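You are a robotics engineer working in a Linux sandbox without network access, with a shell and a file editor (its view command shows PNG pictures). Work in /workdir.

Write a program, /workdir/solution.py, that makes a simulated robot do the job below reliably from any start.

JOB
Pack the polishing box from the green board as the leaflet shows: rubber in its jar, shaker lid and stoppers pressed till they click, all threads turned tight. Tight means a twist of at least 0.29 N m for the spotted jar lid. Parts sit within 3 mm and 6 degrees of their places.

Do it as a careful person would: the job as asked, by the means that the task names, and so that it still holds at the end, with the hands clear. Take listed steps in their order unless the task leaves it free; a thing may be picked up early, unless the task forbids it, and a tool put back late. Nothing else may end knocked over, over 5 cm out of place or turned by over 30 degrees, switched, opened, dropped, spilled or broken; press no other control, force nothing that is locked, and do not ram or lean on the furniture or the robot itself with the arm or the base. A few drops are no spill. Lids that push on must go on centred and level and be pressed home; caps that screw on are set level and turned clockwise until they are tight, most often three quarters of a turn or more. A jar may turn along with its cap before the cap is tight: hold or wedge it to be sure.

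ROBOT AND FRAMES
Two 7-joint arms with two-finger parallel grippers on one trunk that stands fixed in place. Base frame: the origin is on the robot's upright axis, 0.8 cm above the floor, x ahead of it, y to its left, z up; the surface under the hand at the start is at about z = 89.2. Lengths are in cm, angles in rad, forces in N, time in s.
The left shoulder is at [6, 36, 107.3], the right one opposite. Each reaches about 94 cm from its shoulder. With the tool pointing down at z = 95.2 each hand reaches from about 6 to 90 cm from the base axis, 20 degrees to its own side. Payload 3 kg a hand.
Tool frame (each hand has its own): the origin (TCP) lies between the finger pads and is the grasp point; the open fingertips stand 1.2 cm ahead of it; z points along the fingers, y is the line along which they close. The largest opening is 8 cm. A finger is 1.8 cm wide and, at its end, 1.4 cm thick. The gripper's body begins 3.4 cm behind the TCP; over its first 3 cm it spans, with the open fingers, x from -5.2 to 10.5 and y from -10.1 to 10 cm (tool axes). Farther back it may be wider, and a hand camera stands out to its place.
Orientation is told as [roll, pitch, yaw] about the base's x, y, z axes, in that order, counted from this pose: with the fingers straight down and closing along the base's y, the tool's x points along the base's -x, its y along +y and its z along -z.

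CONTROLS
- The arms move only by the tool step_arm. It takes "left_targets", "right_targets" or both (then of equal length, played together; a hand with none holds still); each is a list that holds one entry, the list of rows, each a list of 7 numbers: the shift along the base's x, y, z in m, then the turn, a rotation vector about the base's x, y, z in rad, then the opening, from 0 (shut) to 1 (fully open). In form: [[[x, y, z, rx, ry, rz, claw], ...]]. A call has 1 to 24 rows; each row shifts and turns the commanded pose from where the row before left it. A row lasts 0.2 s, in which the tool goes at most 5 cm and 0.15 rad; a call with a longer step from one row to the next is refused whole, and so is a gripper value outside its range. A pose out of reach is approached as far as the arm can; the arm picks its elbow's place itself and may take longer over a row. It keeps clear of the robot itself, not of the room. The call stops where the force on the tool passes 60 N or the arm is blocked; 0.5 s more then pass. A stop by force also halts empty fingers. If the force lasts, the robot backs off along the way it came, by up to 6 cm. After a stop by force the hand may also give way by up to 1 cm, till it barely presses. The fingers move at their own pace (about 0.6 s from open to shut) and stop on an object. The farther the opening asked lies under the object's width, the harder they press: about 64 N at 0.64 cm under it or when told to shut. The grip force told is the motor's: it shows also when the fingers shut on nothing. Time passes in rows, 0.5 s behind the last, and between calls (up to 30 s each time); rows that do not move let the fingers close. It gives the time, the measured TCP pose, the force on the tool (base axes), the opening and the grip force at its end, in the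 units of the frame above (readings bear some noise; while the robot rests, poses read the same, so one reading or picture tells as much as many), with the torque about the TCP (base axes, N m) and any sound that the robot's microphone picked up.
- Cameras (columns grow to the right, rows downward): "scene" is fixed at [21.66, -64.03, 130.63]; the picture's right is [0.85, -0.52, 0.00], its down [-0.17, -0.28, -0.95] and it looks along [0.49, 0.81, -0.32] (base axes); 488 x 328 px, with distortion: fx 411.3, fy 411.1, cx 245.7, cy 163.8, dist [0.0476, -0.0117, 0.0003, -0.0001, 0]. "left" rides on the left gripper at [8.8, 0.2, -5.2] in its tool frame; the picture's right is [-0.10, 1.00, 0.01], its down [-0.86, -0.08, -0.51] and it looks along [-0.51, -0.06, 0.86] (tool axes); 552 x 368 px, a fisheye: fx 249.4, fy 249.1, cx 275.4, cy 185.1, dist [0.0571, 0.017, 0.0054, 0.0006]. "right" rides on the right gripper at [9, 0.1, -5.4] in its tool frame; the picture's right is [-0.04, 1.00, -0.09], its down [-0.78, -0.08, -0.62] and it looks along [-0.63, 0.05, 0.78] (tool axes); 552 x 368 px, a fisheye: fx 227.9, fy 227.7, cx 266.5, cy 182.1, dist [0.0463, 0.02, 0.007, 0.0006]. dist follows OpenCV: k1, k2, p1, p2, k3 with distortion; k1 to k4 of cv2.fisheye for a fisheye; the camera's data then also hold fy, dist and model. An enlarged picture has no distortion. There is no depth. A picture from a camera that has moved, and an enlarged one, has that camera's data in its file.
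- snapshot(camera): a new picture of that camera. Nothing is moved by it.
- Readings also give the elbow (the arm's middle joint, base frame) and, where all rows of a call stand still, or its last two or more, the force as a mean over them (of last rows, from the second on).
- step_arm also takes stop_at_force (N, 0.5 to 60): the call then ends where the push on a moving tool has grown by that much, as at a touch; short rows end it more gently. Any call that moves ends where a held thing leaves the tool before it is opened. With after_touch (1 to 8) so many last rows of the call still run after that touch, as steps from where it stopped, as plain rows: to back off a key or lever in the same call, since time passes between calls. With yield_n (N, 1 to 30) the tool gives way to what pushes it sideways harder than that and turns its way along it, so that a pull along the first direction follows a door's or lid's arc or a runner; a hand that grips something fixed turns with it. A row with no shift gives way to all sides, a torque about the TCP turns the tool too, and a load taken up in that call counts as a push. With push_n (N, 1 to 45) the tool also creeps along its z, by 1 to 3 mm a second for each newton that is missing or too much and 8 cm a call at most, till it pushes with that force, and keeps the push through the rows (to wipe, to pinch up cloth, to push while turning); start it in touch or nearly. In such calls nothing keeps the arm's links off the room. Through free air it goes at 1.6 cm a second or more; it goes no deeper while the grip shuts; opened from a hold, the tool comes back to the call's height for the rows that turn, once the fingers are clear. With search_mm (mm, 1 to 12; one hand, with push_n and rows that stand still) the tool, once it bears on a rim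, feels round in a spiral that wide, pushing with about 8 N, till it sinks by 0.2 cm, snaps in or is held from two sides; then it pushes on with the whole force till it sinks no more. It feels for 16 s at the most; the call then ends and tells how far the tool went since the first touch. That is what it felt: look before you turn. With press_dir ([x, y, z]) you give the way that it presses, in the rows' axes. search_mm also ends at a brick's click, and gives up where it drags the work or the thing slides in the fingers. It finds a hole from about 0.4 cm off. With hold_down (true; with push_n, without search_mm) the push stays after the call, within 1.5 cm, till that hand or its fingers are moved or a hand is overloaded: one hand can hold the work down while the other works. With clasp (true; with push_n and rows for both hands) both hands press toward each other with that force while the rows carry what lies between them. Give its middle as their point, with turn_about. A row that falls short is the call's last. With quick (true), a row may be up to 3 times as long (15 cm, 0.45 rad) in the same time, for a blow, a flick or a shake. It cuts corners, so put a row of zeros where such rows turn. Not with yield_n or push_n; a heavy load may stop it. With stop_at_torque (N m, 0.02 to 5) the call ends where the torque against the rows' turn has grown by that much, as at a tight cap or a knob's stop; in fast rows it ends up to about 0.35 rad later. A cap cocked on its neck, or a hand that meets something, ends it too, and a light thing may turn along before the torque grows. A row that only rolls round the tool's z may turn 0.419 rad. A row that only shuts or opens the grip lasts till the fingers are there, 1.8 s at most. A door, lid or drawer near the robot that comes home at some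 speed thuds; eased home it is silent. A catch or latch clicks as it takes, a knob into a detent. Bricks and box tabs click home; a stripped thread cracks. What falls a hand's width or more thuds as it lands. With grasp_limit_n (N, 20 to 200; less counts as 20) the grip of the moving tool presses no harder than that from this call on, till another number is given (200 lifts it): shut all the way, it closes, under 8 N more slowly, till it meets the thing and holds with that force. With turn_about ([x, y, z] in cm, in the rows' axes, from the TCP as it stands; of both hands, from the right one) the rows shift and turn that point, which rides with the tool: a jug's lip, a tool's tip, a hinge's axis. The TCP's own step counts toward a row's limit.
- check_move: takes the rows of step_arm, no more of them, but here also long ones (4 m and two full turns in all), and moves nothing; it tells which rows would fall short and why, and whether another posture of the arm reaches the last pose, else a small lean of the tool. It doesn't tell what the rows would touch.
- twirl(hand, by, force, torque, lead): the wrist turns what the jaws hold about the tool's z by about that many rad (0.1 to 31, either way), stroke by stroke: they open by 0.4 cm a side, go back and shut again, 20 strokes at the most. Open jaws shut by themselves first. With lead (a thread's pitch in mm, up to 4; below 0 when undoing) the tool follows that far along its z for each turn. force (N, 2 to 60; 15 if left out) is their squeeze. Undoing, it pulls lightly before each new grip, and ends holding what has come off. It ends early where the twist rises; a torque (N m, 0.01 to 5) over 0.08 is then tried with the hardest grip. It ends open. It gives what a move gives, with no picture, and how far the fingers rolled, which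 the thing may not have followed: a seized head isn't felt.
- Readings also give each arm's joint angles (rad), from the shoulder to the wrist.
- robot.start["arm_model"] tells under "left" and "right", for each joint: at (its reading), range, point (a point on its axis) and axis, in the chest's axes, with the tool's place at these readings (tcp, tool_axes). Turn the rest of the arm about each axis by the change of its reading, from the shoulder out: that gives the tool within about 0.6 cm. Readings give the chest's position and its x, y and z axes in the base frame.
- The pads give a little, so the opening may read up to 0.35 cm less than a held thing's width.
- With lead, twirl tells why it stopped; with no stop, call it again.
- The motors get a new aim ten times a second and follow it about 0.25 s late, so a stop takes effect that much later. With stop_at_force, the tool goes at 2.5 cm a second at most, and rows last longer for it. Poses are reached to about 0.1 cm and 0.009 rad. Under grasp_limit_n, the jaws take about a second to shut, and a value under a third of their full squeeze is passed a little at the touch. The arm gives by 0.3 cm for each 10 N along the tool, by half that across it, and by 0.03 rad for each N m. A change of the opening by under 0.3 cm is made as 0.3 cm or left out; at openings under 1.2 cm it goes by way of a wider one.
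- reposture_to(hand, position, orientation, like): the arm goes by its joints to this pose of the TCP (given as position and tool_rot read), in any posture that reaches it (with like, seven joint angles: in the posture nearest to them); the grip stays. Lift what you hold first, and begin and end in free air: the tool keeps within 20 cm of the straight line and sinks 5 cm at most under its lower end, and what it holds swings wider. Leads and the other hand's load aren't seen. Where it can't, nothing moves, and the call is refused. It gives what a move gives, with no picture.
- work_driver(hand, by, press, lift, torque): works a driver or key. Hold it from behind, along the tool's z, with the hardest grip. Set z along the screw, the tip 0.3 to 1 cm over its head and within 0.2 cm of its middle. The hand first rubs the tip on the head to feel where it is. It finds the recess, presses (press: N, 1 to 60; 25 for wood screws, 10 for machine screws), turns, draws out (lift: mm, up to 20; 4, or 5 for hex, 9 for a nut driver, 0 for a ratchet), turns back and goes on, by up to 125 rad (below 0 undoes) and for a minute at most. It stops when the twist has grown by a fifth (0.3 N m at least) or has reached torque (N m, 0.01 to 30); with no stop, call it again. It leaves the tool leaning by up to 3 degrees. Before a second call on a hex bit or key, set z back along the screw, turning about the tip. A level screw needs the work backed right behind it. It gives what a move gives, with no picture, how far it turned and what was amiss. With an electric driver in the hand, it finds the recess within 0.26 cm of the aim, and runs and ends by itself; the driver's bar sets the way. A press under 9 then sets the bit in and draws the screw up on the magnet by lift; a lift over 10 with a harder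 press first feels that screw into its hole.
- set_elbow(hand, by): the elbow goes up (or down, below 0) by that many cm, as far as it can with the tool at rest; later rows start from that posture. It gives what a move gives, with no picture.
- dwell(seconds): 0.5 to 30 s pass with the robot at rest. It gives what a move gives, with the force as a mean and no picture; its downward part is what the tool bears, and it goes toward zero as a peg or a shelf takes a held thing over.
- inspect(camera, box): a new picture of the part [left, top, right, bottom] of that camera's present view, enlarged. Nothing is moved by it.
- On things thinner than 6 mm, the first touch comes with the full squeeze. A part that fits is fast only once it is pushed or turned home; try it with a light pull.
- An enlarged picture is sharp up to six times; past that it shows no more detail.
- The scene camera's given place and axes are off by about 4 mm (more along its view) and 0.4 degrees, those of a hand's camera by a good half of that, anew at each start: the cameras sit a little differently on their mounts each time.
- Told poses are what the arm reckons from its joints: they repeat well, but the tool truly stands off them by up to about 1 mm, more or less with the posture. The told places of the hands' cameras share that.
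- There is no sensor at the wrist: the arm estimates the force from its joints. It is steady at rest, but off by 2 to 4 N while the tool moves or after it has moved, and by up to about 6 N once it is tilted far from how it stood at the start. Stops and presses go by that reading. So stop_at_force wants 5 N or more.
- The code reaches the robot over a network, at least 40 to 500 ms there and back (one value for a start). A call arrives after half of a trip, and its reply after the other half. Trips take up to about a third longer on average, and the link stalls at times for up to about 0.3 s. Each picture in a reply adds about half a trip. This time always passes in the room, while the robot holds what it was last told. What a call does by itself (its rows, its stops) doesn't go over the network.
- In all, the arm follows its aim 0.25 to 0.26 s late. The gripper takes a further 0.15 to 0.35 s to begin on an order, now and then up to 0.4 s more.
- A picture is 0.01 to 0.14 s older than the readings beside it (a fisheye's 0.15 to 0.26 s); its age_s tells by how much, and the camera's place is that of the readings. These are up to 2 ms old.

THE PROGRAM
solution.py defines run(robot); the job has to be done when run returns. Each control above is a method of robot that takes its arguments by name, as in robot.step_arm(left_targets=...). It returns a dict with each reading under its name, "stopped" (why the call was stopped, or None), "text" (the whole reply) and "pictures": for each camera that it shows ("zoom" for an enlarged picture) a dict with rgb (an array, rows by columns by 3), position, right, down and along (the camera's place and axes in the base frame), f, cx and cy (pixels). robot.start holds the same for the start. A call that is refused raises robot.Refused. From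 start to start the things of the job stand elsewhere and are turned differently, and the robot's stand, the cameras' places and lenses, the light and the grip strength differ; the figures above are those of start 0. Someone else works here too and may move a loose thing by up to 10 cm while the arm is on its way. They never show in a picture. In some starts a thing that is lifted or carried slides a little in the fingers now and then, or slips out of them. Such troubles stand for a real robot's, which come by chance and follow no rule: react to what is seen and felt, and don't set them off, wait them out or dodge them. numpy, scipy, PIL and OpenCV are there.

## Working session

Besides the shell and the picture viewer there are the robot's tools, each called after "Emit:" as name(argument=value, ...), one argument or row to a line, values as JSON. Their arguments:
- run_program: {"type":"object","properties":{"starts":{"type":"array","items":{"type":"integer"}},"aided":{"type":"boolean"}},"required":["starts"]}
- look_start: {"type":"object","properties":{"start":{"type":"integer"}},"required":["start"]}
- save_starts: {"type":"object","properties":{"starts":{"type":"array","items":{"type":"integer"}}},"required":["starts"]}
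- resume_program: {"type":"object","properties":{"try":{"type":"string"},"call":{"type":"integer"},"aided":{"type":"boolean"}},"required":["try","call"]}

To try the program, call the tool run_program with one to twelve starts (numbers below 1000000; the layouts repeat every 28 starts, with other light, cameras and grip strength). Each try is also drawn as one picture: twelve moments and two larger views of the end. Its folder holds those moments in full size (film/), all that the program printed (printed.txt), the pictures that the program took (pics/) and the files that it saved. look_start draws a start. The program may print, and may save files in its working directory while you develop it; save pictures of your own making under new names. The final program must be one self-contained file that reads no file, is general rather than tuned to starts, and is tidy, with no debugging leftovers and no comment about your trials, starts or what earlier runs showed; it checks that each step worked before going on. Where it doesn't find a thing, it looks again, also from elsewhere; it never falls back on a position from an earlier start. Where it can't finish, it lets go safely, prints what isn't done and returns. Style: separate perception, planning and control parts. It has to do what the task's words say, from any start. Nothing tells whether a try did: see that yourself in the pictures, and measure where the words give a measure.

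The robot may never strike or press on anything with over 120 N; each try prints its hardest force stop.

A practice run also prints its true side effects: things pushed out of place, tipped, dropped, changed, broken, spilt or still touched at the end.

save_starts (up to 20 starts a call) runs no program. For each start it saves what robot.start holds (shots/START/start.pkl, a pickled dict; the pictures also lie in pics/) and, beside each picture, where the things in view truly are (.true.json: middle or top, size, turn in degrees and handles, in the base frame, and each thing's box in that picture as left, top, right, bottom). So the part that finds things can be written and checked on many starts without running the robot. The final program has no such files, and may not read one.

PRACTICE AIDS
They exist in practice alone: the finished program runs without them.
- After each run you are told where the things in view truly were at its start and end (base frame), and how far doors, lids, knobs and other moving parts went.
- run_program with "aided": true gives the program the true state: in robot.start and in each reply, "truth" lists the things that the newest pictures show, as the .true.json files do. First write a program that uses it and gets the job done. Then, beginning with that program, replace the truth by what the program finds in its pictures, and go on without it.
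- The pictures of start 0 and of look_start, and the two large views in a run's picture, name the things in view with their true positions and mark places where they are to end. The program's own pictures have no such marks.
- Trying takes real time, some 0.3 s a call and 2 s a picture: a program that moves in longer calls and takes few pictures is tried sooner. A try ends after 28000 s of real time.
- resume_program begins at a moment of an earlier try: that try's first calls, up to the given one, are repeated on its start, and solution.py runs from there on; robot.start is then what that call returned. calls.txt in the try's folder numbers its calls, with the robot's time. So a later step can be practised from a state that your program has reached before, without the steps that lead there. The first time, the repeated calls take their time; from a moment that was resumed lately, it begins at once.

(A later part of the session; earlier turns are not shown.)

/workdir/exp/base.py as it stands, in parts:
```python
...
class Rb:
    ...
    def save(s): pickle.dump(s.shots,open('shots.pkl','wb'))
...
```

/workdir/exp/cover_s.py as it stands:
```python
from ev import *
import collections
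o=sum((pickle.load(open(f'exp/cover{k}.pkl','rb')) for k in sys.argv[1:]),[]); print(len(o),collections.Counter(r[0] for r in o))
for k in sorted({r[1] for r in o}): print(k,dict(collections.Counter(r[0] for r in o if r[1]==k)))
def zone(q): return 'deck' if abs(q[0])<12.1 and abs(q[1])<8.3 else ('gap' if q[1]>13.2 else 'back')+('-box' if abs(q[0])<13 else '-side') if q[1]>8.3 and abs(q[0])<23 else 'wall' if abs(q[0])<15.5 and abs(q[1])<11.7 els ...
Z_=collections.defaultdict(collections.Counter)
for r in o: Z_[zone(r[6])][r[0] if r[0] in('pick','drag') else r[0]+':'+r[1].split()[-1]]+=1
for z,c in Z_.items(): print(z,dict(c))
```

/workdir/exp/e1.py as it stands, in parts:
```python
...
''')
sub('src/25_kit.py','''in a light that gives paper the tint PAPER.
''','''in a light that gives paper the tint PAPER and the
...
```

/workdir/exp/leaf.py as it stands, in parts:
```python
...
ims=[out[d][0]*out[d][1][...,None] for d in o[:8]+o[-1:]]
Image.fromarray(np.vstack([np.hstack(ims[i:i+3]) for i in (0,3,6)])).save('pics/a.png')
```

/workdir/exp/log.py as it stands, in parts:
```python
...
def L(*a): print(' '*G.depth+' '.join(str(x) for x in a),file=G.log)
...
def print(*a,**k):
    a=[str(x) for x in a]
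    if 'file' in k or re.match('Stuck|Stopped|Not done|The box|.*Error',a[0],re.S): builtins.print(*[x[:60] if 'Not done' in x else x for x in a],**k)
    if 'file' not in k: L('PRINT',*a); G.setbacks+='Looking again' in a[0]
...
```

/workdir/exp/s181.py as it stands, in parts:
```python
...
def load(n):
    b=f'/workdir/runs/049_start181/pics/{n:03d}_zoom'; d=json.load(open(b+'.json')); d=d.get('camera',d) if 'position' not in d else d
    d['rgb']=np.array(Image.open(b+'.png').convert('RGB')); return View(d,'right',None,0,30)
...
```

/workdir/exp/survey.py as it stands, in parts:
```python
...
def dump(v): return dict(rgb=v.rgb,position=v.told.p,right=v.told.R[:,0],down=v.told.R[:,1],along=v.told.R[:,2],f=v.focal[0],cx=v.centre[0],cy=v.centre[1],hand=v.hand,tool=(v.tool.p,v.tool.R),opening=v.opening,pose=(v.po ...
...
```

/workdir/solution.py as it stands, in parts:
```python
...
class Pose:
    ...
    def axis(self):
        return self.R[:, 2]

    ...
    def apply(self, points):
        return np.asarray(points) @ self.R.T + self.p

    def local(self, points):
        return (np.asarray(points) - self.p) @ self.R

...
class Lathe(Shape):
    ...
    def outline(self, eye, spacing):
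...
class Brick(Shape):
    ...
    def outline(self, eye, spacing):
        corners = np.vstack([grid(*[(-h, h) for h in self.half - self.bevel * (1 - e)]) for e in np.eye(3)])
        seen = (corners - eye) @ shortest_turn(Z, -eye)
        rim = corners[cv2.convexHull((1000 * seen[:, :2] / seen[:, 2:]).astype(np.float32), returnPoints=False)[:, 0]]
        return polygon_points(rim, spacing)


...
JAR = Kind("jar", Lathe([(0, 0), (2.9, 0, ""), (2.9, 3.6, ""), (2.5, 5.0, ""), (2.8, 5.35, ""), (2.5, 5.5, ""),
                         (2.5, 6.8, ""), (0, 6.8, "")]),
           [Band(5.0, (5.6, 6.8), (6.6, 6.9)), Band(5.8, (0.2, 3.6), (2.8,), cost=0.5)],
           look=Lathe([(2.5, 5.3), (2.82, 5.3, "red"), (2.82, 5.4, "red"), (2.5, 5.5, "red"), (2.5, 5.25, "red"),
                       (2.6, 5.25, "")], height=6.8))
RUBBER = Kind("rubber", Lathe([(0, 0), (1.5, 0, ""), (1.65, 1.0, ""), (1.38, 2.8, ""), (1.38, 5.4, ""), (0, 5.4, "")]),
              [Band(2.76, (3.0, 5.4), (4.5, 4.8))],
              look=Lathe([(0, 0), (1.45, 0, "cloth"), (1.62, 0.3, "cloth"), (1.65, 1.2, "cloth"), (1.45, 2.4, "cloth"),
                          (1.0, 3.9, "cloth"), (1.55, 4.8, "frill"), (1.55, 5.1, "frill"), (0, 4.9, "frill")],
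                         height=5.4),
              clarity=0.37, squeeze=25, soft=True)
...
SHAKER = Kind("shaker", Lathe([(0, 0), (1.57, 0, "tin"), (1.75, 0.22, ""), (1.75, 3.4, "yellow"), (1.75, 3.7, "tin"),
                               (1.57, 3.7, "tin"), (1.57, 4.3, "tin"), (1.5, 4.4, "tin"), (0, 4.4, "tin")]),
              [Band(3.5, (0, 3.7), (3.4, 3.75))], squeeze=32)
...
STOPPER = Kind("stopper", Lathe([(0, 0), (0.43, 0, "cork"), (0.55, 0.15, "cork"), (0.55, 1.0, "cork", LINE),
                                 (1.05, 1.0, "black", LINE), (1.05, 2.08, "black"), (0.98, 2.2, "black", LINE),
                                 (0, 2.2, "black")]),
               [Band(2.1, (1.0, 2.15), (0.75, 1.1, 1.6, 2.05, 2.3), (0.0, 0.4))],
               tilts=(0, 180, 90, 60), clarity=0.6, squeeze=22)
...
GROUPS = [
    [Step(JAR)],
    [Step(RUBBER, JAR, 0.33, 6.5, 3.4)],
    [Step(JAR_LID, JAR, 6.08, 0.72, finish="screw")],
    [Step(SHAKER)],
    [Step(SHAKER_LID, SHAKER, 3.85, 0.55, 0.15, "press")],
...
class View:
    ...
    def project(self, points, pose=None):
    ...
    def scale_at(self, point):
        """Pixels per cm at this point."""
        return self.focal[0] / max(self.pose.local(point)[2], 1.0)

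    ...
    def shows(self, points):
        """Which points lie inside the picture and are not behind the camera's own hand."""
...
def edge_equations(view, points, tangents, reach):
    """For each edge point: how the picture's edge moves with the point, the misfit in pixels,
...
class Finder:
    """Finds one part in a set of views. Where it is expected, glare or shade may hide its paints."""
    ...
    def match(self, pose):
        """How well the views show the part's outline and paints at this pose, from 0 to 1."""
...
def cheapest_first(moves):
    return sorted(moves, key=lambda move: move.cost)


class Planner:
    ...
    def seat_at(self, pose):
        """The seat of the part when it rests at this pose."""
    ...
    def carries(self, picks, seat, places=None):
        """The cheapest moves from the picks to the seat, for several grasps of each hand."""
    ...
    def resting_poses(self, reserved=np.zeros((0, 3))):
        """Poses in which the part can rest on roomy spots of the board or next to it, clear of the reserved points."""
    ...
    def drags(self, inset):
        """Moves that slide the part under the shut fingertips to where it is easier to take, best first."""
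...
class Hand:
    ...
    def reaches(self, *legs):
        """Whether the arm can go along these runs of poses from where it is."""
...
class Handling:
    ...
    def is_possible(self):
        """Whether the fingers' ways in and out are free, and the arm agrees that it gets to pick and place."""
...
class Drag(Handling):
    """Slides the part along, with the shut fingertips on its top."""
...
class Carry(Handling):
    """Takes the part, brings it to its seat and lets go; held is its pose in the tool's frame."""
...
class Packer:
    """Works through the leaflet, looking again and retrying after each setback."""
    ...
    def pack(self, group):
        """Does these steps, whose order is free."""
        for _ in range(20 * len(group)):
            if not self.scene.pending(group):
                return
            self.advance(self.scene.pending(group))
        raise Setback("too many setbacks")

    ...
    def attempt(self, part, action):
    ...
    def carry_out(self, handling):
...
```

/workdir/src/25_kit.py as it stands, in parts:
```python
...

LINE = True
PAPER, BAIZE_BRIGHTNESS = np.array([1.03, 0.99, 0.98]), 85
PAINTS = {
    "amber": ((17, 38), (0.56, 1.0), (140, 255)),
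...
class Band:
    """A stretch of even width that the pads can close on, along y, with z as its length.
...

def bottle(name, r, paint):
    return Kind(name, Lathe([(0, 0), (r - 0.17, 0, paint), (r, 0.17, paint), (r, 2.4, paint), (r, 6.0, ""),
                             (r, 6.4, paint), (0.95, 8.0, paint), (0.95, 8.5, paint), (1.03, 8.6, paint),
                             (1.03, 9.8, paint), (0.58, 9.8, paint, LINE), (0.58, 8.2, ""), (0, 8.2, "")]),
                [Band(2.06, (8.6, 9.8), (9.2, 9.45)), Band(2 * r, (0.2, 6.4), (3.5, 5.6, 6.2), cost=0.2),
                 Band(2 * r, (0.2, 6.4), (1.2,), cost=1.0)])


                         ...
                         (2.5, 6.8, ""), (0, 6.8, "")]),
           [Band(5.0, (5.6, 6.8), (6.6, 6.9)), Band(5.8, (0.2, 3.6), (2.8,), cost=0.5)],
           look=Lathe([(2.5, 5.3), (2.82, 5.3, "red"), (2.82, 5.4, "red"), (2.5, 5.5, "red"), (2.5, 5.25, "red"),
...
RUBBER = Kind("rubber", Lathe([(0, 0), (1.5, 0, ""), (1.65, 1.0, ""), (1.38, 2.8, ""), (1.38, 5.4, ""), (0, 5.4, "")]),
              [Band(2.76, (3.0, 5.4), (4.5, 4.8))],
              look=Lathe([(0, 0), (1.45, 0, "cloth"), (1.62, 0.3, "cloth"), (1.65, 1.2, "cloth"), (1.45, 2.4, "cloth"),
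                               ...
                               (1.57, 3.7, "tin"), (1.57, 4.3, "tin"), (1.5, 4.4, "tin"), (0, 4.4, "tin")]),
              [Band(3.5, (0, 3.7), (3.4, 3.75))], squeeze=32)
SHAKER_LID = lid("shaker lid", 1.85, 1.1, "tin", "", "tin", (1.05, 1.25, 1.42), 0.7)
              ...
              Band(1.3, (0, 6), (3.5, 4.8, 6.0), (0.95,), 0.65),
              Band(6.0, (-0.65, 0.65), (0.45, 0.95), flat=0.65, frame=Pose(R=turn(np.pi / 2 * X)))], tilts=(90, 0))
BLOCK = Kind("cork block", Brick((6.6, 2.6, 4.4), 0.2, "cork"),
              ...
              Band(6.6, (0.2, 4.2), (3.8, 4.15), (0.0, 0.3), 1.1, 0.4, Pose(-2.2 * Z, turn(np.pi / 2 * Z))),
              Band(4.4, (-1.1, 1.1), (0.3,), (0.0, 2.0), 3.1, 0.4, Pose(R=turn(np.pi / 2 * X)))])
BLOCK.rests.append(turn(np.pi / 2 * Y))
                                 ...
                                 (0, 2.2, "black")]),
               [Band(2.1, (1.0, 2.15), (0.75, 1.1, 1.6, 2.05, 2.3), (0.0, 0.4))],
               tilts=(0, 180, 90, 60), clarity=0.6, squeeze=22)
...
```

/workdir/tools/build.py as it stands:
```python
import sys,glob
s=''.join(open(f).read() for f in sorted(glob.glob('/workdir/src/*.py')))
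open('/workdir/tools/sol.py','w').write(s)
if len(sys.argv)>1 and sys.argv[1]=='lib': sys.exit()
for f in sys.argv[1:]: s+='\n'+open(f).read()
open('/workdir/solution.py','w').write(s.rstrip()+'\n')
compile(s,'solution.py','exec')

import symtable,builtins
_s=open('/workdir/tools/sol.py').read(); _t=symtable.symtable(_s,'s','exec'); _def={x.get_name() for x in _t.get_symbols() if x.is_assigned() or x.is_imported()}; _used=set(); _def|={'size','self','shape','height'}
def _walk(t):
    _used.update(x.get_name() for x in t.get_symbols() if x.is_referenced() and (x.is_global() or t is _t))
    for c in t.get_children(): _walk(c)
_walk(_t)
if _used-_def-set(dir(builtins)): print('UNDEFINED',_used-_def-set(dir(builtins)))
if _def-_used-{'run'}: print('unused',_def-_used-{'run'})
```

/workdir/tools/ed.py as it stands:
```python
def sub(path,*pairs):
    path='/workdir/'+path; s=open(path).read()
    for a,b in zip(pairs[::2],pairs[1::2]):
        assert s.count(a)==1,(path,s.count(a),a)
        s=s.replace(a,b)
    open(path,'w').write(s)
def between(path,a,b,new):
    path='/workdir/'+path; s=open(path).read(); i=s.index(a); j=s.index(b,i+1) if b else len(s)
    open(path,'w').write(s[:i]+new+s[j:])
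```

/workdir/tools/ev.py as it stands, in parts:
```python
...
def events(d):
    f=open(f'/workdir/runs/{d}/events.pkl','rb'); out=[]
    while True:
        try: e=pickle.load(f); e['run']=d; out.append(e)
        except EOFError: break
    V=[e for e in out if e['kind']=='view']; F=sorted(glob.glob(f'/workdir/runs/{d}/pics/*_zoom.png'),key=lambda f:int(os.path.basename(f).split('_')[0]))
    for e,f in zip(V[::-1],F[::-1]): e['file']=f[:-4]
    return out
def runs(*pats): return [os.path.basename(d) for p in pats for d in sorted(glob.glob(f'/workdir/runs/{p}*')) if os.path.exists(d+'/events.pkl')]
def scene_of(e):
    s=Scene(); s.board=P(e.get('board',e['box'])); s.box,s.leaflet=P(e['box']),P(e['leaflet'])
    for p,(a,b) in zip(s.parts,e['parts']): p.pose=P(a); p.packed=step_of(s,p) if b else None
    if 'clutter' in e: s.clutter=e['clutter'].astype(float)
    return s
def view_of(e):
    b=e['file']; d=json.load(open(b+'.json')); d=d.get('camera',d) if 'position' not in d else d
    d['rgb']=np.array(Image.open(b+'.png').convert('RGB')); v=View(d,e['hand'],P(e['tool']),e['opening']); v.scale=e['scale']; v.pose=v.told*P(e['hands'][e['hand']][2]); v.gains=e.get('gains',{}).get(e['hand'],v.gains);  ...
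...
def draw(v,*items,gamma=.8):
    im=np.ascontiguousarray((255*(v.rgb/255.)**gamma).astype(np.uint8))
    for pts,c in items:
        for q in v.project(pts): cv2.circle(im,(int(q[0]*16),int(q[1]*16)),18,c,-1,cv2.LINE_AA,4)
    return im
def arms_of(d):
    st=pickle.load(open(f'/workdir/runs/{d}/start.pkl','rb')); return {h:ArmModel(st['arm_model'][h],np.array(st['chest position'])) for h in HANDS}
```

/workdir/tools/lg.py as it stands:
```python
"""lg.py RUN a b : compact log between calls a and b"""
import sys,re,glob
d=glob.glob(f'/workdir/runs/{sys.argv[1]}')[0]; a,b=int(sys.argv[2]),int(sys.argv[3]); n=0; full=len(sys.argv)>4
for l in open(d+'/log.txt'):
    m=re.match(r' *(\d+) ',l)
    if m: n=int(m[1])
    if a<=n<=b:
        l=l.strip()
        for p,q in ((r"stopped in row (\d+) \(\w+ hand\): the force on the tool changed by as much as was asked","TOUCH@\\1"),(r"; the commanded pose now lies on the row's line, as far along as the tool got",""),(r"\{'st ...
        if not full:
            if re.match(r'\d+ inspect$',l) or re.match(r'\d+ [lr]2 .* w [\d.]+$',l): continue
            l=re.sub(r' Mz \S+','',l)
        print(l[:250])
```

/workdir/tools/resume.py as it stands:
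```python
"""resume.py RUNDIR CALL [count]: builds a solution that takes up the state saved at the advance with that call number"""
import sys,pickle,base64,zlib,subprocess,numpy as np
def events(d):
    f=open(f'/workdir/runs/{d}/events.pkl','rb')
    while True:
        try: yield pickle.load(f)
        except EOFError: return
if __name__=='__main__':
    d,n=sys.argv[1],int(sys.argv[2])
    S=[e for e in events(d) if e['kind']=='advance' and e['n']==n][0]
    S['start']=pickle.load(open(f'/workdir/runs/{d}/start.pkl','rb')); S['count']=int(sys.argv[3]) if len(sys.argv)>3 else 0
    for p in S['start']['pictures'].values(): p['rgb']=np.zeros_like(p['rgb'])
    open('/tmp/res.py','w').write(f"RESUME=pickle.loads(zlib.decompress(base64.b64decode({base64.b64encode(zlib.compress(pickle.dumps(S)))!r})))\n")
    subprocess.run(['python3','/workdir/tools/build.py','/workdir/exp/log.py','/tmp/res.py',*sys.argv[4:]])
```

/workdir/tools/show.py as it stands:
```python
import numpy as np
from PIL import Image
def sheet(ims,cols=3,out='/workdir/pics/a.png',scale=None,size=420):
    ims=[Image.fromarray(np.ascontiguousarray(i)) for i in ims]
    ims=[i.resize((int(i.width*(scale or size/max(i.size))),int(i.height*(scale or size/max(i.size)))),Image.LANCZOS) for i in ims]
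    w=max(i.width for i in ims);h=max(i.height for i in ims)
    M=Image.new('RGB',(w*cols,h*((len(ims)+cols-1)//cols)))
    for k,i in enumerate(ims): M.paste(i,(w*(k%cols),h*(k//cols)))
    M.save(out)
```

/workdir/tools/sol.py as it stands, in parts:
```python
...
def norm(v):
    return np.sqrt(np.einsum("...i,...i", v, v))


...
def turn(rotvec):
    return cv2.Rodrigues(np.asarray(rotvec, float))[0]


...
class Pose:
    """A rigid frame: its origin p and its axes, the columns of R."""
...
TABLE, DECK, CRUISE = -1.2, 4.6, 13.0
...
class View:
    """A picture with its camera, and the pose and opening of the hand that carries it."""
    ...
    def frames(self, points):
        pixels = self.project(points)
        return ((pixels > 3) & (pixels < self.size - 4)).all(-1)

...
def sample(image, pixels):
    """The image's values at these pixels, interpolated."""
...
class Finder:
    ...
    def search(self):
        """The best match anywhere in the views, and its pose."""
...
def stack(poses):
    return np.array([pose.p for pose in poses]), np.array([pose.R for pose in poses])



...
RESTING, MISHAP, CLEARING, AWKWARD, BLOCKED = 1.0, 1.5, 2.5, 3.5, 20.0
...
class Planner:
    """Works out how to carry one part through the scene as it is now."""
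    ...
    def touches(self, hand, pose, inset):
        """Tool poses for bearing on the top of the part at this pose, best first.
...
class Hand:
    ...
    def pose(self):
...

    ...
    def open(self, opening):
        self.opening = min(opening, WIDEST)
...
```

```bash
cd /workdir && sed -n 1,75p src/20_shapes.py && cat > exp/e3.py <<'E'
from ed import *
sub('src/25_kit.py','''def bottle(name''','''def ends(length, radius, heights):
    """The band between the ends of a round part, by which it can be taken when it lies along a wall."""
    return Band(length, (-0.7 * radius, 0.7 * radius), heights, flat=0.7 * radius, cost=1.0, frame=LENGTHWISE)


def bottle(name''',
'[Band(5.0, (5.6, 6.8), (6.6, 6.9)), Band(5.8, (0.2, 3.6), (2.8,), cost=0.5)]','[Band(5.0, (5.6, 6.8), (6.6, 6.9)), Band(5.8, (0.2, 3.6), (2.8,), cost=0.5), ends(6.8, 2.5, (1.9,))]',
'[Band(2.76, (3.0, 5.4), (4.5, 4.8))]','[Band(2.76, (3.0, 5.4), (4.5, 4.8)), ends(5.4, 1.38, (0.2, 0.8))]',
'[Band(3.5, (0, 3.7), (3.4, 3.75))]','[Band(3.5, (0, 3.7), (3.4, 3.75)), ends(4.4, 1.5, (0.3, 1.0))]',
'(0.75, 1.1, 1.6, 2.05, 2.3), (0.0, 0.4))]','(0.75, 1.1, 1.6, 2.05, 2.3), (0.0, 0.4)), ends(2.2, 0.5, (0.2, 0.55))]',
'flat=0.65, frame=Pose(R=turn(np.pi / 2 * X)))]','flat=0.65, frame=LENGTHWISE)]',
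'3.1, 0.4, Pose(R=turn(np.pi / 2 * X)))]','3.1, 0.4, LENGTHWISE)]',
'LINE = True\n','LINE = True\nLENGTHWISE = Pose(R=turn(np.pi / 2 * X))\n')
E
./py exp/e3.py && ./py tools/build.py lib && cat > exp/cover2.py <<'E'
from ev import *
k=sys.argv[1]; o=pickle.load(open(f'exp/cover{k}.pkl','rb')); S={}; out=[]
for r in o:
    if r[0]!='pick':
        d,i=r[2:4]
        if d not in S: S[d]=[e for e in events(d) if e['kind']=='advance'],arms_of(d)
        s=scene_of(S[d][0][i]); arms=S[d][1]; part=s.parts[r[4]]; part.pose=Pose(*r[5]); pl=Planner(s,arms,part); cost=min(p.cost.min() for p in pl.picks)
        res='pick' if cost<BLOCKED else 'noslide' if not pl.slides else 'drag' if any(pl.touches(h,part.pose,.7) for h in [min(arms,key=lambda n:norm(part.pose.p-arms[n].shoulder))]) else 'notouch'
        r=(res,*r[1:-1],cost)
        if res!='pick': print(res,r[1],r[6].round(1),r[7].round(1),round(cost,1))
    out.append(r)
pickle.dump(out,open(f'exp/cover{k}b.pkl','wb'))
E
(./py exp/cover2.py 1 & ./py exp/cover2.py 2; wait) 2>&1 | sort; ./py exp/cover_s.py 1b 2b | head -1
```

```text
# ======================================================================================
# Shapes
# ======================================================================================

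class Shape:
    """A solid in its own frame.

    skin, normals and paints sample its surface; outline(eye) gives the points and tangents
    of the edges seen from there; contains(points) tells which points lie inside.
    """

    def hides(self, points, eye):
        """Which of the points this solid hides from the eye."""
        rays = unit(eye - points)
        middle = -np.sum(points * rays, -1)
        half = np.sqrt(np.maximum(self.reach ** 2 - np.sum(points ** 2, -1) + middle ** 2, 0))
        near, far = np.maximum(middle - half, 0.12), np.minimum(middle + half, norm(eye - points))
        hidden = far > near
        if hidden.any():
            depths = near[hidden, None] + (far - near)[hidden, None] * (np.arange(24) / 23) ** 1.5
            hidden[hidden] = self.contains(points[hidden, None] + depths[..., None] * rays[hidden, None]).any(1)
        return hidden

    def lift(self, axes):
        """How far the origin lies above the lowest point when the solid has these axes."""
        return -(self.skin @ axes[2]).min()

    @cached_property
    def dabs(self):
        """An even choice of some two hundred painted points of the skin."""
        painted = np.flatnonzero(self.paints != "")
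        return painted[(np.arange(200) * 0.618034 % 1 * len(painted)).astype(int)]


class Lathe(Shape):
    """A solid of revolution about z, with its origin at half its height.

    The profile runs from the middle of the foot to the middle of the top. Each row gives a
    radius, a height, the paint of the stretch that ends there, and whether that ring shows
    as a line.
    """

    def __init__(self, profile, height=None):
        rz = np.array([row[:2] for row in profile], float)
        self.height, self.radius = height or rz[:, 1].max(), rz[:, 0].max()
        self.symmetries = np.array([turn(angle * Z) for angle in np.radians(np.arange(0, 360, 10))])
        self.rz = rz = rz - [0, self.height / 2]
        self.reach = norm(rz).max()
        self.lined = np.array([len(row) > 3 for row in profile])
        self.slopes = unit(np.diff(rz, axis=0)[:, ::-1] * [1, -1])
        skin, normals, paints = [], [], []
        for a, b, slope, row in zip(rz, rz[1:], self.slopes, profile[1:]):
            for share in steps(0, 1, min(0.16 / norm(b - a), 0.5))[1:]:
                r, z = a + share * (b - a)
                ring = level(steps(0, 2 * np.pi, 0.16 / max(r, 0.1))[1:])
                skin.append(r * ring + z * Z)
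                normals.append(slope[0] * ring + slope[1] * Z)
                paints += [row[2] if share < 1 else ""] * len(ring)
        self.skin, self.normals, self.paints = np.vstack(skin), np.vstack(normals), np.array(paints)
        section = np.zeros((int(self.height * 50) + 9, int(self.radius * 50) + 5), np.uint8)
        cv2.fillPoly(section, [np.round((rz + [0, self.height / 2]) * 50 + [0, 4]).astype(np.int32)], 1)
        self.section = cv2.erode(section, np.ones((5, 5))).astype(bool)

    def aligned(self, axes, like):
        """Of the axes that give the same solid as these, those nearest to like."""
        return shortest_turn(like[:, 2], axes[:, 2]) @ like

    def contains(self, points):
        rows, columns = self.section.shape
        r = np.minimum(np.hypot(points[..., 0], points[..., 1]) * 50 + 0.5, columns - 1)
        z = np.clip((points[..., 2] + self.height / 2) * 50 + 4.5, 0, rows - 1)
        return self.section[z.astype(int), r.astype(int)]

    @cache
drag brush [15.2 -0.7  0.9] [-0.2  1.   0. ] 21.0
drag oil bottle [ 8.9 12.5  1.7] [-1.   0.1  0. ] 22.0
drag oil bottle [-14.1  -4.    1.7] [ 0.2 -1.   0. ] 22.0
drag oil bottle [14.1  2.3  1.7] [-0.1  1.   0. ] 21.8
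drag polish bottle [-14.7  -1.5   2.3] [ 0.2 -1.   0. ] 21.5
drag shaker [-14.8  -1.8   1.8] [ 0.9 -0.5  0. ] 22.1
drag shaker [-31.1  11.2   0.5] [ 0.3 -0.9  0. ] 21.2
drag shaker lid [-10.7  10.9   0.6] [0. 0. 1.] 21.2
drag shellac stick [ 1.4 10.6  0.7] [0.9 0.4 0. ] 22.2
drag spirit bottle [-14.2   0.8   2. ] [ 0.1 -1.   0. ] 21.7
drag stopper [ -7.2 -10.3   1. ] [0.9 0.  0.5] 21.8
drag stopper [ 3.3 11.1  1.1] [ 0. -0. -1.] 21.8
drag stopper [ 3.7 -9.7  1. ] [0.9 0.4 0. ] 23.9
drag stopper [ 4.3 -9.8  1. ] [0.6 0.8 0. ] 22.2
drag stopper [ 4.9 12.2  1.1] [ 0.  0. -1.] 21.6
drag stopper [ 8.  -9.8  1. ] [0.7 0.7 0. ] 22.6
drag stopper [-15.    4.6   1. ] [0.4 0.8 0.5] 21.1
drag stopper [-2.1 -9.8  1. ] [0.9 0.4 0. ] 23.9
drag stopper [-2.3 -1.7  5.6] [-0.5  0.7  0.5] 22.2
drag stopper [-2.4 -1.9  5.7] [ 0. -0. -1.] 21.7
drag stopper [-3.1  7.9  6. ] [0.8 0.4 0.5] 20.9
drag stopper [-3.8  2.3  5.7] [-0. -0. -1.] 22.2
drag stopper [-6.8 12.2  1. ] [-0.2 -0.8  0.5] 21.4
drag stopper [-9.9 12.5  1. ] [-0.8  0.4  0.5] 21.2
drag stopper [13.1  5.8  1. ] [0.6 0.8 0. ] 20.9
drag stopper [13.1 -4.6  1. ] [0.5 0.9 0. ] 23.9
drag stopper [13.2  1.6  1. ] [0.7 0.8 0. ] 22.3
drag stopper [13.2 -4.1  1. ] [0.7 0.5 0.5] 21.5
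drag stopper [13.3  0.5  1. ] [0.8 0.6 0. ] 22.2
drag stopper [13.3 -1.2  1. ] [0.8 0.6 0. ] 21.2
drag stopper [13.4  0.7  1. ] [0.4 0.7 0.5] 21.6
drag stopper [13.5  1.9  1. ] [-0.5  0.8  0. ] 23.0
drag stopper [13.6  5.3  1. ] [-0.6  0.8  0. ] 21.3
drag stopper [14.3  3.7  1. ] [-0.3 -0.8  0.5] 21.5
drag stopper [14.7 13.2  1. ] [0.9 0.4 0. ] 21.4
drag stopper [2.4 2.  5.7] [-0.  0. -1.] 21.5
drag stopper [2.5 5.9 5.6] [0.3 0.8 0.5] 22.1
drag stopper [20.1 -5.8  1. ] [-0.8 -0.6  0. ] 20.9
drag stopper [3.4 3.4 5.6] [ 0. -1.  0.] 21.5
drag stopper [4.5 1.7 5.6] [ 0.7 -0.5  0.5] 22.1
drag stopper [43.5 -9.5 -0.2] [0.  0.9 0.5] 21.6
drag stopper [9.  3.4 5.6] [0.3 0.8 0.5] 21.5
noslide brush [-1.3  9.3  0.9] [-1.   0.1  0. ] 23.9
noslide brush [1.6 1.1 5.5] [1.  0.2 0. ] 21.2
noslide cork block [-0.5 13.   1.3] [-0.6  0.8  0. ] 21.2
noslide jar [-6.5 13.1  2.9] [0.5 0.9 0. ] 21.0
noslide rubber [ 6.7 12.7  1.6] [0.6 0.8 0. ] 21.6
noslide rubber [-11.5  11.9   1.6] [ 0.5 -0.9  0. ] 20.9
noslide rubber [-7.1 12.2  1.6] [-0.7  0.7  0. ] 21.4
noslide shellac stick [12.  14.9 -0.5] [1.  0.3 0. ] 21.5
noslide spirit bottle [-5.4 13.1  2. ] [ 1.  -0.1  0. ] 22.8
noslide stopper [-0.3 13.3  1. ] [0.7 0.7 0. ] 22.2
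noslide stopper [-9.3  0.5  5.7] [-0.  0. -1.] 20.9
noslide stopper [13.8 15.7 -0.2] [ 0.6 -0.8  0. ] 21.8
noslide stopper [14.9 -6.2  1. ] [-0.9  0.5  0. ] 20.9
noslide stopper [15.4 15.7 -0.2] [ 0.6 -0.8  0. ] 20.9
noslide stopper [2.9 6.7 5.6] [1. 0. 0.] 21.7
noslide stopper [4.2 0.9 5.6] [0.9 0.1 0.5] 21.1
notouch stopper [ 2.7 -9.8  1. ] [0.7 0.7 0. ] 22.8
notouch stopper [ 42.6 -15.2  -0.2] [0.2 0.8 0.5] 21.4
notouch stopper [-13.2   3.6   1.1] [-0.  0. -1.] 21.0
notouch stopper [-4.8 11.6  1. ] [ 0.6 -0.6  0.5] 22.2
notouch stopper [-7.5 14.3 -0.2] [-1.   0.2  0. ] 22.2
notouch stopper [2.6 2.6 5.6] [-0.4  0.9  0. ] 22.2
notouch stopper [3.2 4.6 5.7] [ 0. -0. -1.] 21.7
964 Counter({'pick': 899, 'drag': 42, 'noslide': 16, 'notouch': 7})
```

```bash
cd /workdir && cat > exp/force.py <<'E'
def _force(k,part,endwise):
    s=k.scene; gs=[g for g in part.kind.grasps if (abs(g.tool.R[2,1])>.9)==endwise]; pl=Planner(s,k.body.arms,part,gs)
    moves=cheapest_first(m for pose in pl.resting_poses() if abs(pose.axis[2])<.1 for m in pl.carries(pl.picks,pl.seat_at(pose))[:2] if not any(r.hindered for r in m.reaches))
    L('FORCE',part.kind.name,endwise,len(moves))
    for m in moves[:20]:
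        c=Carry(k.body,s,m)
        if c.is_possible(): return k.attempt(part,lambda:k.carry_out(c))
def _drag(k,part,length):
    s=k.scene; pl=Planner(s,k.body.arms,part)
    for p in pl.picks: p.cost[:]=99
    pl.slides=[x for x in pl.slides if abs(norm(x[1].pose.p-part.pose.p)-length)<.1]; L('FORCE drag',len(pl.slides))
    for m in pl.drags(1.4)[:20]:
        c=Drag(k.body,s,m)
        if not m.reaches[0].hindered and c.is_possible(): return k.attempt(part,lambda:k.carry_out(c))
def _work(k):
    s=k.scene; st=sorted((p for p in s.parts if p.kind is STOPPER),key=lambda p:p.pose.axis[2])
    _force(k,st[1],True); _drag(k,st[1],2); _drag(k,st[1],3.5); _force(k,st[1],True); _drag(k,st[0],3.5)
    for kind in (RUBBER,SHAKER,JAR):
        p=next(p for p in s.parts if p.kind is kind); _force(k,p,False); _force(k,p,True)
    for g in GROUPS[:2]: k.pack(g)
Packer.work=_work
E
grep -m1 "> advance" runs/048_start177/log.txt; n=$(grep -m1 "> advance" runs/048_start177/log.txt | sed 's/.*call \([0-9]*\).*/\1/'); ./py tools/resume.py 048_start177 $n 0 exp/force.py; tail -3 solution.py
```

```text
> advance =========== ['jar'] call 53 t 96 cpu 35
        p=next(p for p in s.parts if p.kind is kind); _force(k,p,False); _force(k,p,True)
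    for g in GROUPS[:2]: k.pack(g)
Packer.work=_work
```

Emit:
resume_program(
  try="048_start177",
  call=53,
  aided=true,
)

```text
start 177: the program ran to its end; ended at 724 s after 287 calls; force stops 0; side effects: none; picture: runs/053_start177/film.png
truly, at the start (base frame, cm): stone polish bottle middle [59.1, -39.1, 97.1], turned 117.0 degrees; stone spirit bottle middle [53.7, -48.7, 97.1], turned 54.0 degrees; stone oil bottle middle [50.5, -37.7, 97.1], turned 101.0 degrees; small rubber jar middle [73.2, -6.2, 95.6], turned 44.0 degrees; small polishing rubber middle [69.1, 4.3, 94.9], turned -60.0 degrees; pumice shaker middle [59.3, 0.4, 94.4], turned -100.0 degrees; short polish brush middle [62.4, 6.2, 98.5], turned -94.0 degrees; shellac stick middle [45.4, -33.5, 92.8], turned 129.0 degrees; small cork block middle [43.1, -48.0, 93.9], turned 27.0 degrees; cork stopper middle [34.7, -22.1, 92.1], turned 129.0 degrees; cork stopper middle [33.9, -30.8, 92.0], turned 78.0 degrees; cork stopper middle [32.7, -39.5, 93.3], turned -95.0 degrees; spotted jar lid middle [77.1, 2.6, 92.7], turned 45.0 degrees; shaker lid middle [88.4, -0.8, 91.5], turned 11.0 degrees; leaflet middle [79.3, -34.0, 104.2], turned -118.0 degrees; fitted polishing box middle [57.4, -20.4, 94.7], turned -120.0 degrees
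truly, at the end (base frame, cm): stone polish bottle middle [59.1, -39.1, 97.1], turned 117.0 degrees; stone spirit bottle middle [53.7, -48.7, 97.1], turned 54.0 degrees; stone oil bottle middle [50.5, -37.7, 97.1], turned 101.0 degrees; small rubber jar middle [-21.1, -26.2, 3.9], turned 15.0 degrees; small polishing rubber middle [41.4, -11.6, 92.9], turned -61.0 degrees; pumice shaker middle [50.3, 5.6, 92.6], turned 26.0 degrees; short polish brush middle [62.4, 6.2, 98.5], turned -94.0 degrees; shellac stick middle [45.4, -33.5, 92.8], turned 120.0 degrees; small cork block middle [43.1, -48.0, 93.9], turned 27.0 degrees; cork stopper middle [34.7, -22.1, 92.1], turned 129.0 degrees; cork stopper middle [33.9, -30.8, 92.0], turned 78.0 degrees; cork stopper middle [32.7, -39.5, 93.3], turned -95.0 degrees; spotted jar lid middle [77.1, 2.6, 92.7], turned 45.0 degrees; shaker lid middle [88.4, -0.8, 91.5], turned 11.0 degrees
Stopped: the jar was not found.
Not done: jar, rubber, spotted jar lid, shaker, shaker lid,
```

```bash
cd /workdir && ./py tools/lg.py 053_start177 0 215 | grep -E "FORCE|> run|< run|take|grasp_limit|lower|PRINT|< locate|jar@|!|regard" | cut -c1-170 | head -90
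```

```text
FORCE stopper True 0
FORCE drag 3
FORCE drag 3
FORCE stopper True 0
FORCE drag 36
FORCE rubber False 42
> run rubber: [68.87,4.16,94.94] tilt 0 err [-0.23,-0.14,0.04] tt 0 left leans [-45,45] w 2.76 at [-0.25,0,2.35] cost 2.3 to [40.89,-10.95,92.68] rest
62 l3 [69.31,4.58,97.2] [0.01,-0.79,-2.28] F [-2,1,1] w 2.51 {grasp_limit_n: 25}
< take rubber: [69.11,4.44,94.93] tilt 0 err [0.01,0.14,0.03] tt 0
< regard rubber: [40.85,-10.93,95.07] tilt 90 err [-0.05,-0.03,0.07] tt 90 match 0.37
< regard rubber: [40.91,-10.98,93.53] tilt 90 err [-0.09,0.02,0.03] tt 90 match 0.37
> lower [38.92,-12.09,92.89]
< lower True left 0.30
< run rubber: [40.89,-10.95,92.68] tilt 90 err [-0.51,0.55,-0.22] tt 88
< locate rubber: [41.37,-11.35,92.66] tilt 90 err [-0.03,0.15,-0.24] tt 88
FORCE rubber True 103
> run rubber: [41.37,-11.35,92.66] tilt 90 err [-0.03,0.15,-0.24] tt 88 right leans [3,2] w 5.4 at [-0.05,-1.15,0] cost 1.7 to [52.76,9.91,92.68] rest
91 r3 [41.34,-11.28,93.86] [0,0.04,2.09] F [1,0,3] w 4.12 {grasp_limit_n: 25}
! take the rubber was missed
! run the rubber was missed
PRINT Looking again: the rubber was missed.
< locate rubber: [41.33,-11.37,92.66] tilt 90 err [-0.07,0.23,-0.24] tt 88
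FORCE shaker False 33
> run shaker: [59.26,0.37,94.4] tilt 0 err [-0.04,-0.03,0] tt 0 right leans [68,-23] w 3.5 at [0.32,0,1.33] cost 3.3 to [50.31,5.55,92.78] rest
117 r3 [59,0.67,95.74] [-0.01,1.18,2.61] F [0,-2,2] w 3.14 {grasp_limit_n: 32}
< take shaker: [59.26,0.46,94.4] tilt 0 err [-0.14,-0.04,0] tt 0
< regard shaker: [50.22,5.5,95.09] tilt 90 err [0.02,0,0.09] tt 90 match 0.71
< regard shaker: [50.54,5.64,93.65] tilt 90 err [0.24,0.14,0.05] tt 90 match 0.99
< regard shaker: [50.33,5.56,93.7] tilt 90 err [0.23,0.06,0.1] tt 90 match 0.96
> lower [48.96,4.78,93.13]
< lower True left 0.05
< run shaker: [50.31,5.55,92.78] tilt 90 err [0.41,-0.35,0.18] tt 93
< locate shaker: [49.96,5.88,92.71] tilt 90 err [0.06,-0.02,0.11] tt 93
FORCE shaker True 100
> run shaker: [49.96,5.88,92.71] tilt 90 err [0.06,-0.02,0.11] tt 93 right leans [0,10] w 4.4 at [-0.17,-1.3,0] cost 1.7 to [50.31,5.55,92.78] rest
150 r3 [49.64,6.32,93.98] [-0.01,0,2.14] F [0,-1,2] w 4.37 {grasp_limit_n: 32}
< take shaker: [49.93,5.9,92.76] tilt 90 err [0.03,0,0.16] tt 93
< regard shaker: [50.3,5.4,94.91] tilt 90 err [0,0,0.11] tt 92 match 0.55
< regard shaker: [50.31,5.6,93.71] tilt 90 err [0.01,0,0.11] tt 92 match 0.56
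> lower [50.93,5.9,93.87]
< lower True left -0.01
< run shaker: [50.31,5.55,92.78] tilt 90 err [0.01,-0.05,0.18] tt 93
< locate shaker: [50.38,5.56,92.73] tilt 90 err [0.08,-0.04,0.13] tt 93
FORCE jar False 54
> run jar: [73.2,-6.28,95.62] tilt 0 err [0,-0.08,0.02] tt 0 right leans [-45,46] w 5 at [-0.25,0,3.45] cost 2.3 to [24.05,-40.49,93.93] rest
181 r3 [73.29,-6.48,99.04] [0,-0.79,1.74] F [0,-1,0] w 4.94 {grasp_limit_n: 45}
< take jar: [73.23,-6.24,95.6] tilt 0 err [0.03,-0.04,0] tt 0
182 r6 [73.3,-6.48,101.31] [0,-0.79,1.75] F [-1,-2,-5] w 4.94   jar@[73.3,-6.2,97.9] y44 t0
183 r24 [37.53,-34.1,101.17] [0.64,0.44,0.2] F [1,0,-3] w 4.94   jar@[34.3,-33.2,100.3] y-77 t78
184 r12 [26.9,-42.38,96.76] [0.24,0.77,-0.35] F [1,-1,0] w 4.94   jar@[23.9,-40.6,96.5] y-120 t90
< regard jar: [23.94,-40.63,96.53] tilt 90 err [0.04,-0.03,0.03] tt 90 match 0.96
186 r5 [27.02,-42.25,95.03] [0.24,0.77,-0.35] F [0,-1,-1] w 4.94   jar@[24.1,-40.5,94.8] y-120 t90
< regard jar: [24.06,-40.5,94.8] tilt 90 err [-0.04,0,0] tt 90 match 0.96
> lower [27.01,-42.25,94.16]
188 r15 [27.02,-42.26,94.02] [0.25,0.78,-0.35] F [0,0,-1] w 4.94 sf TOUCH@8 jar@[24.1,-40.5,93.8] y-121 t91
< lower True left -0.14
189 r2 [27.02,-42.25,94.03] [0.24,0.77,-0.35] F [0,-1,-1] w 6.94   jar@[23.9,-40.6,93.9] y-119 t90
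< run jar: [24.05,-40.49,93.93] tilt 90 err [0.15,0.11,0.03] tt 90
< locate jar: [27.32,-42.49,93.89] tilt 90 err [3.42,-1.89,-0.01] tt 90
FORCE jar True 87
> run jar: [27.32,-42.49,93.89] tilt 90 err [3.42,-1.89,-0.01] tt 90 left leans [40,0] w 6.8 at [0,-2.25,0] cost 3.1 to [66.44,-2.5,95.13] rest
211 l16 [27.98,-41.11,95.69] [0,0.7,1.05] F [0,1,1] w 7.98 sf heard: thud,thud jar@[4.2,-51,9.3] y-3 t130
212 l3 [27.99,-41.1,95.69] [0,0.7,1.05] F [0,0,1] w 0 {grasp_limit_n: 45}  jar@[-20,-25.9,3.9] y15 t90
213 l2 [27.98,-41.1,95.69] [0,0.7,1.05] F [0,0,1] w 2   jar@[-21.1,-26.2,3.9] y15 t90
! take the jar was missed
! run the jar was missed
PRINT Looking again: the jar was missed.
```

```bash
cd /workdir && cp bak/final_v2.py solution.py && cat > exp/rjar.py <<'E'
from ev import *
E=events('053_start177'); V=[e for e in E if e['kind']=='view' and 190<=e['n']<=210]
s=scene_of(V[-1]); part=next(p for p in s.parts if p.kind is JAR); vs=[view_of(e) for e in V]; print([e['n'] for e in V])
a=part.pose; b=a*Pose(2*(5.37-3.4)*Z,turn(np.pi*X)); ims=[]
for v in vs:
    row=[]
    for pose in (a,b):
        p,t=JAR.shape.outline(pose.local(v.pose.p),.25); p,t=pose.apply(p),t@pose.R.T; k=v.shows(p)
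        row+=[edge_equations(v,p[k],t[k],1.5+.12*v.scale_at(pose.p))[2].mean().round(2),Finder(s,part,[v]).match(pose).round(2)]
    print(row); c=v.project(b.p).astype(int); r=int(8*v.scale_at(b.p)); im=draw(v,(p[::2],(0,255,0))) if len(ims)%2 else draw(v)
    ims.append(cv2.resize(im[max(c[1]-r,0):c[1]+r,max(c[0]-r,0):c[0]+r],(330,330)))
Image.fromarray(np.hstack(ims[:5])).save('pics/a.png')
E
./py exp/rjar.py; grep -l "the jar slipped" runs/*/log.txt runs/*/printed.txt; cat runs/0[34]*/log.txt | grep -o "PRINT.*slipped out" | sort | uniq -c
```

```text
[194, 198, 202, 207, 209]
[np.float64(0.16), np.float64(1.05), np.float64(0.45), np.float64(0.9)]
[np.float64(0.31), np.float64(1.12), np.float64(0.35), np.float64(1.01)]
[np.float64(0.31), np.float64(1.31), np.float64(0.51), np.float64(1.28)]
[np.float64(0.13), np.float64(0.67), np.float64(0.39), np.float64(0.69)]
[np.float64(0.18), np.float64(0.96), np.float64(0.31), np.float64(1.04)]
      1 PRINT Looking again: the polish bottle slipped out
      2 PRINT Looking again: the stopper slipped out
```

View /workdir/pics/a.png

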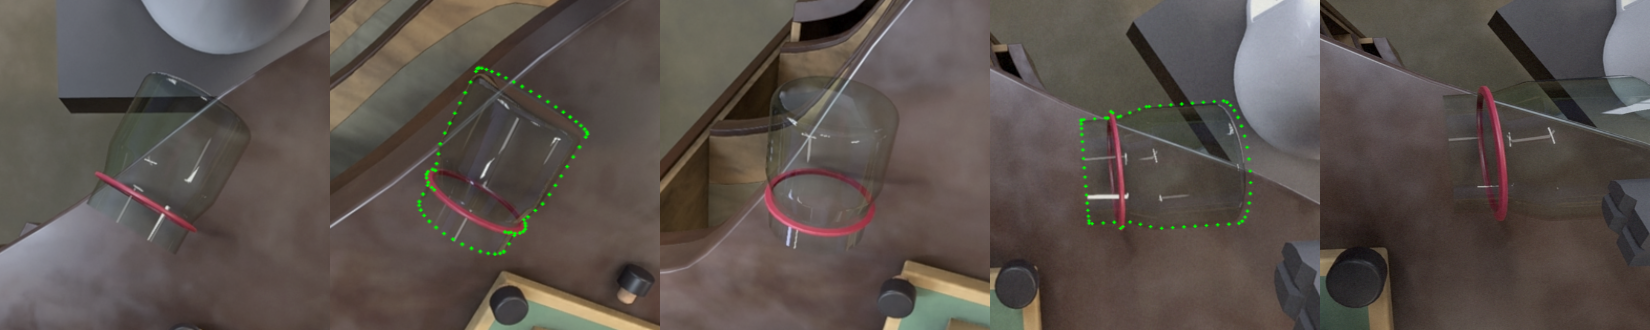

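```bash
cd /workdir && cat > exp/edge.py <<'E'
from ev import *
D={}
for d in runs('038','040','041','045','046','048'): D[int(d[9:])%28]=d
Yg,Xg=np.meshgrid(np.arange(50,-60,-.5),np.arange(75,10,-.5)); ims=[]
for k in sorted(D):
    d=D[k]; st=pickle.load(open(f'runs/{d}/start.pkl','rb')); e=next(e for e in events(d) if e['kind'] in('advance','end')); s=scene_of(e)
    pts=np.stack([Xg,Yg,0*Xg+s.box.p[2]+TABLE],-1).reshape(-1,3); im=np.zeros((len(pts),3),np.uint8)
    for c in ('scene',):
        v=View(st['pictures'][c]); m=v.frames(pts); im[m]=sample(v.rgb,v.project(pts[m]))
    im=np.ascontiguousarray(im.reshape(*Xg.shape,3)); px=lambda p:(int((50-p[1])*2),int((75-p[0])*2))
    cv2.polylines(im,[np.array([px(s.box.apply([x,y,0])) for x,y in ((-24,-19),(35,-19),(35,6),(-24,6))])],True,(255,255,0)); cv2.line(im,px((33,50)),px((33,-60)),(0,255,255))
    cv2.putText(im,str(k),(2,12),0,.4,(255,255,255)); ims.append(im)
ims+=[ims[0]*0]*(-len(ims)%7)
Image.fromarray(np.vstack([np.hstack(ims[i:i+7]) for i in range(0,len(ims),7)])).save('pics/a.png')
E
./py exp/edge.py
```

```text
(no output)
```

View /workdir/pics/a.png

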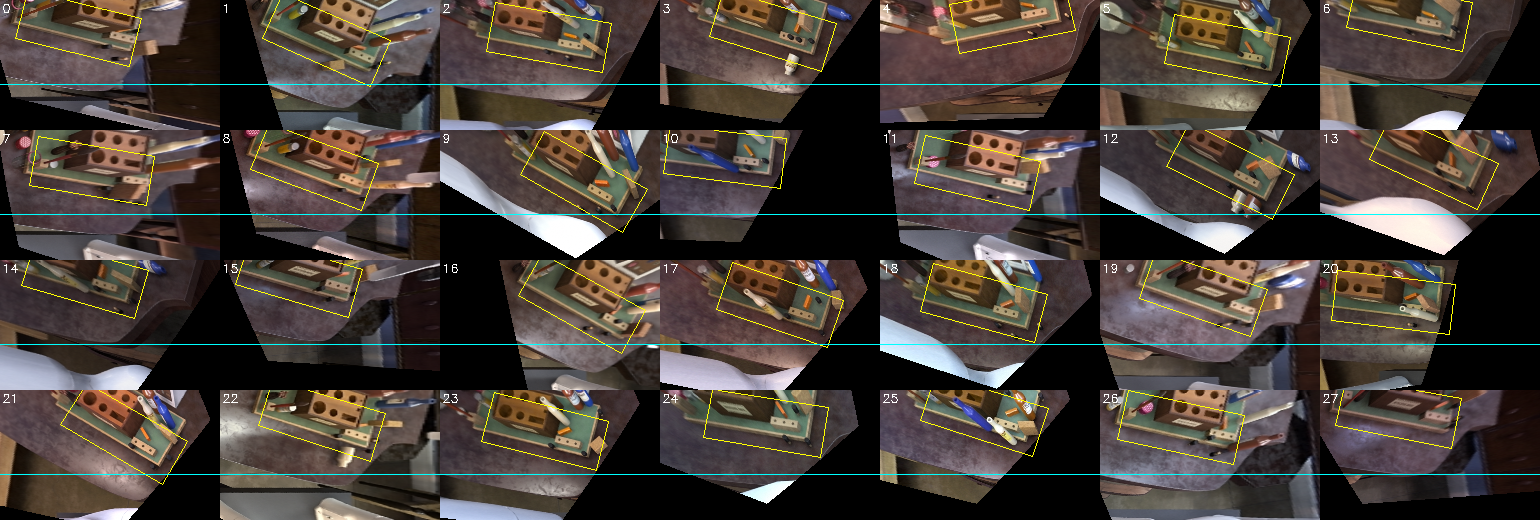

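```bash
cd /workdir && cat > exp/rests.py <<'E'
import re,glob,numpy as np,collections
C=collections.Counter(); n=0
for f in sorted(glob.glob('/workdir/runs/0[34]*/log.txt')):
    T=open(f).read(); m=re.search(r'survey box (\[.*?\]) (\S+)',T)
    if not m: continue
    b=np.array(eval(m[1])); a=np.radians(float(m[2])); R=np.array([[np.cos(a),np.sin(a)],[-np.sin(a),np.cos(a)]])
    for r in re.finditer(r'> run ([a-z ]+):.* w [\d.]+ .* to (\[.*?\]) rest',T):
        p=np.array(eval(r[2])); q=R@(p-b)[:2]; n+=1
        if q[0]-q[1]>41.5 or p[0]<33: C[r[1],int(f.split('start')[1].split('/')[0])%28,tuple(q.round().astype(int).tolist()),int(p[0])]+=1
print(n); [print(k,v) for k,v in sorted(C.items())]
E
./py exp/rests.py
cat > exp/t177.py <<'E'
from ev import *
e=next(e for e in events('048_start177') if e['kind']=='advance'); s=scene_of(e); arms=arms_of('048_start177')
st=sorted((p for p in s.parts if p.kind is STOPPER),key=lambda p:p.pose.axis[2]); p=st[1]
gs=[g for g in p.kind.grasps if abs(g.tool.R[2,1])>.9]; print(len(gs),len(p.kind.grasps),s.box.local(p.pose.p),s.box.R.T@p.pose.axis)
pl=Planner(s,arms,p,gs); print([x.cost.min() for x in pl.picks],[len(pl.touches(h,p.pose,1.4)) for h in arms])
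pl=Planner(s,arms,st[0]); print([len(pl.touches(h,st[0].pose,1.4)) for h in arms])
E
./py exp/t177.py
```

```text
295
('cork block', 0, (35, -17), 43) 1
('cork block', 1, (33, -19), 32) 4
('cork block', 10, (35, -17), 47) 2
('cork block', 11, (35, -19), 34) 2
('cork block', 15, (35, -17), 48) 4
('cork block', 17, (24, -19), 34) 2
('cork block', 23, (25, -19), 37) 1
('cork block', 27, (23, -19), 48) 2
('oil bottle', 4, (35, -8), 70) 1
('oil bottle', 4, (35, -7), 71) 1
('polish bottle', 15, (24, -19), 49) 4
('polish bottle', 23, (35, -18), 35) 4
('rubber', 14, (35, -19), 45) 1
('rubber', 15, (33, -19), 46) 1
('rubber', 24, (25, -19), 43) 1
('shellac stick', 1, (33, -19), 32) 2
('shellac stick', 3, (35, -17), 41) 3
('shellac stick', 4, (30, -19), 58) 1
('shellac stick', 4, (31, -19), 58) 1
('shellac stick', 4, (35, -19), 59) 1
('shellac stick', 8, (24, -19), 38) 1
('shellac stick', 8, (25, -19), 38) 1
('shellac stick', 10, (34, -18), 46) 2
('shellac stick', 13, (35, -19), 35) 1
('shellac stick', 14, (35, -19), 45) 6
('shellac stick', 22, (35, -19), 39) 3
('spirit bottle', 0, (35, -17), 43) 2
('spirit bottle', 4, (31, -19), 58) 1
('spirit bottle', 14, (35, -19), 45) 2
('stopper', 4, (33, -19), 59) 2
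('stopper', 4, (35, -8), 70) 2
('stopper', 7, (35, -8), 47) 2
('stopper', 11, (33, -19), 35) 1
('stopper', 16, (33, -19), 28) 4
('stopper', 16, (33, -19), 29) 2
('stopper', 19, (33, -19), 37) 1
('stopper', 20, (33, -19), 38) 1
('stopper', 21, (35, -17), 29) 1
('stopper', 26, (35, -8), 48) 4
96 568 [ 20.69 -15.22  -0.18] [ 0.12 -0.99 -0.  ]
[np.float64(21.412833284865204), np.float64(21.529512130958587)] [14691, 0]
[15463, 0]
```

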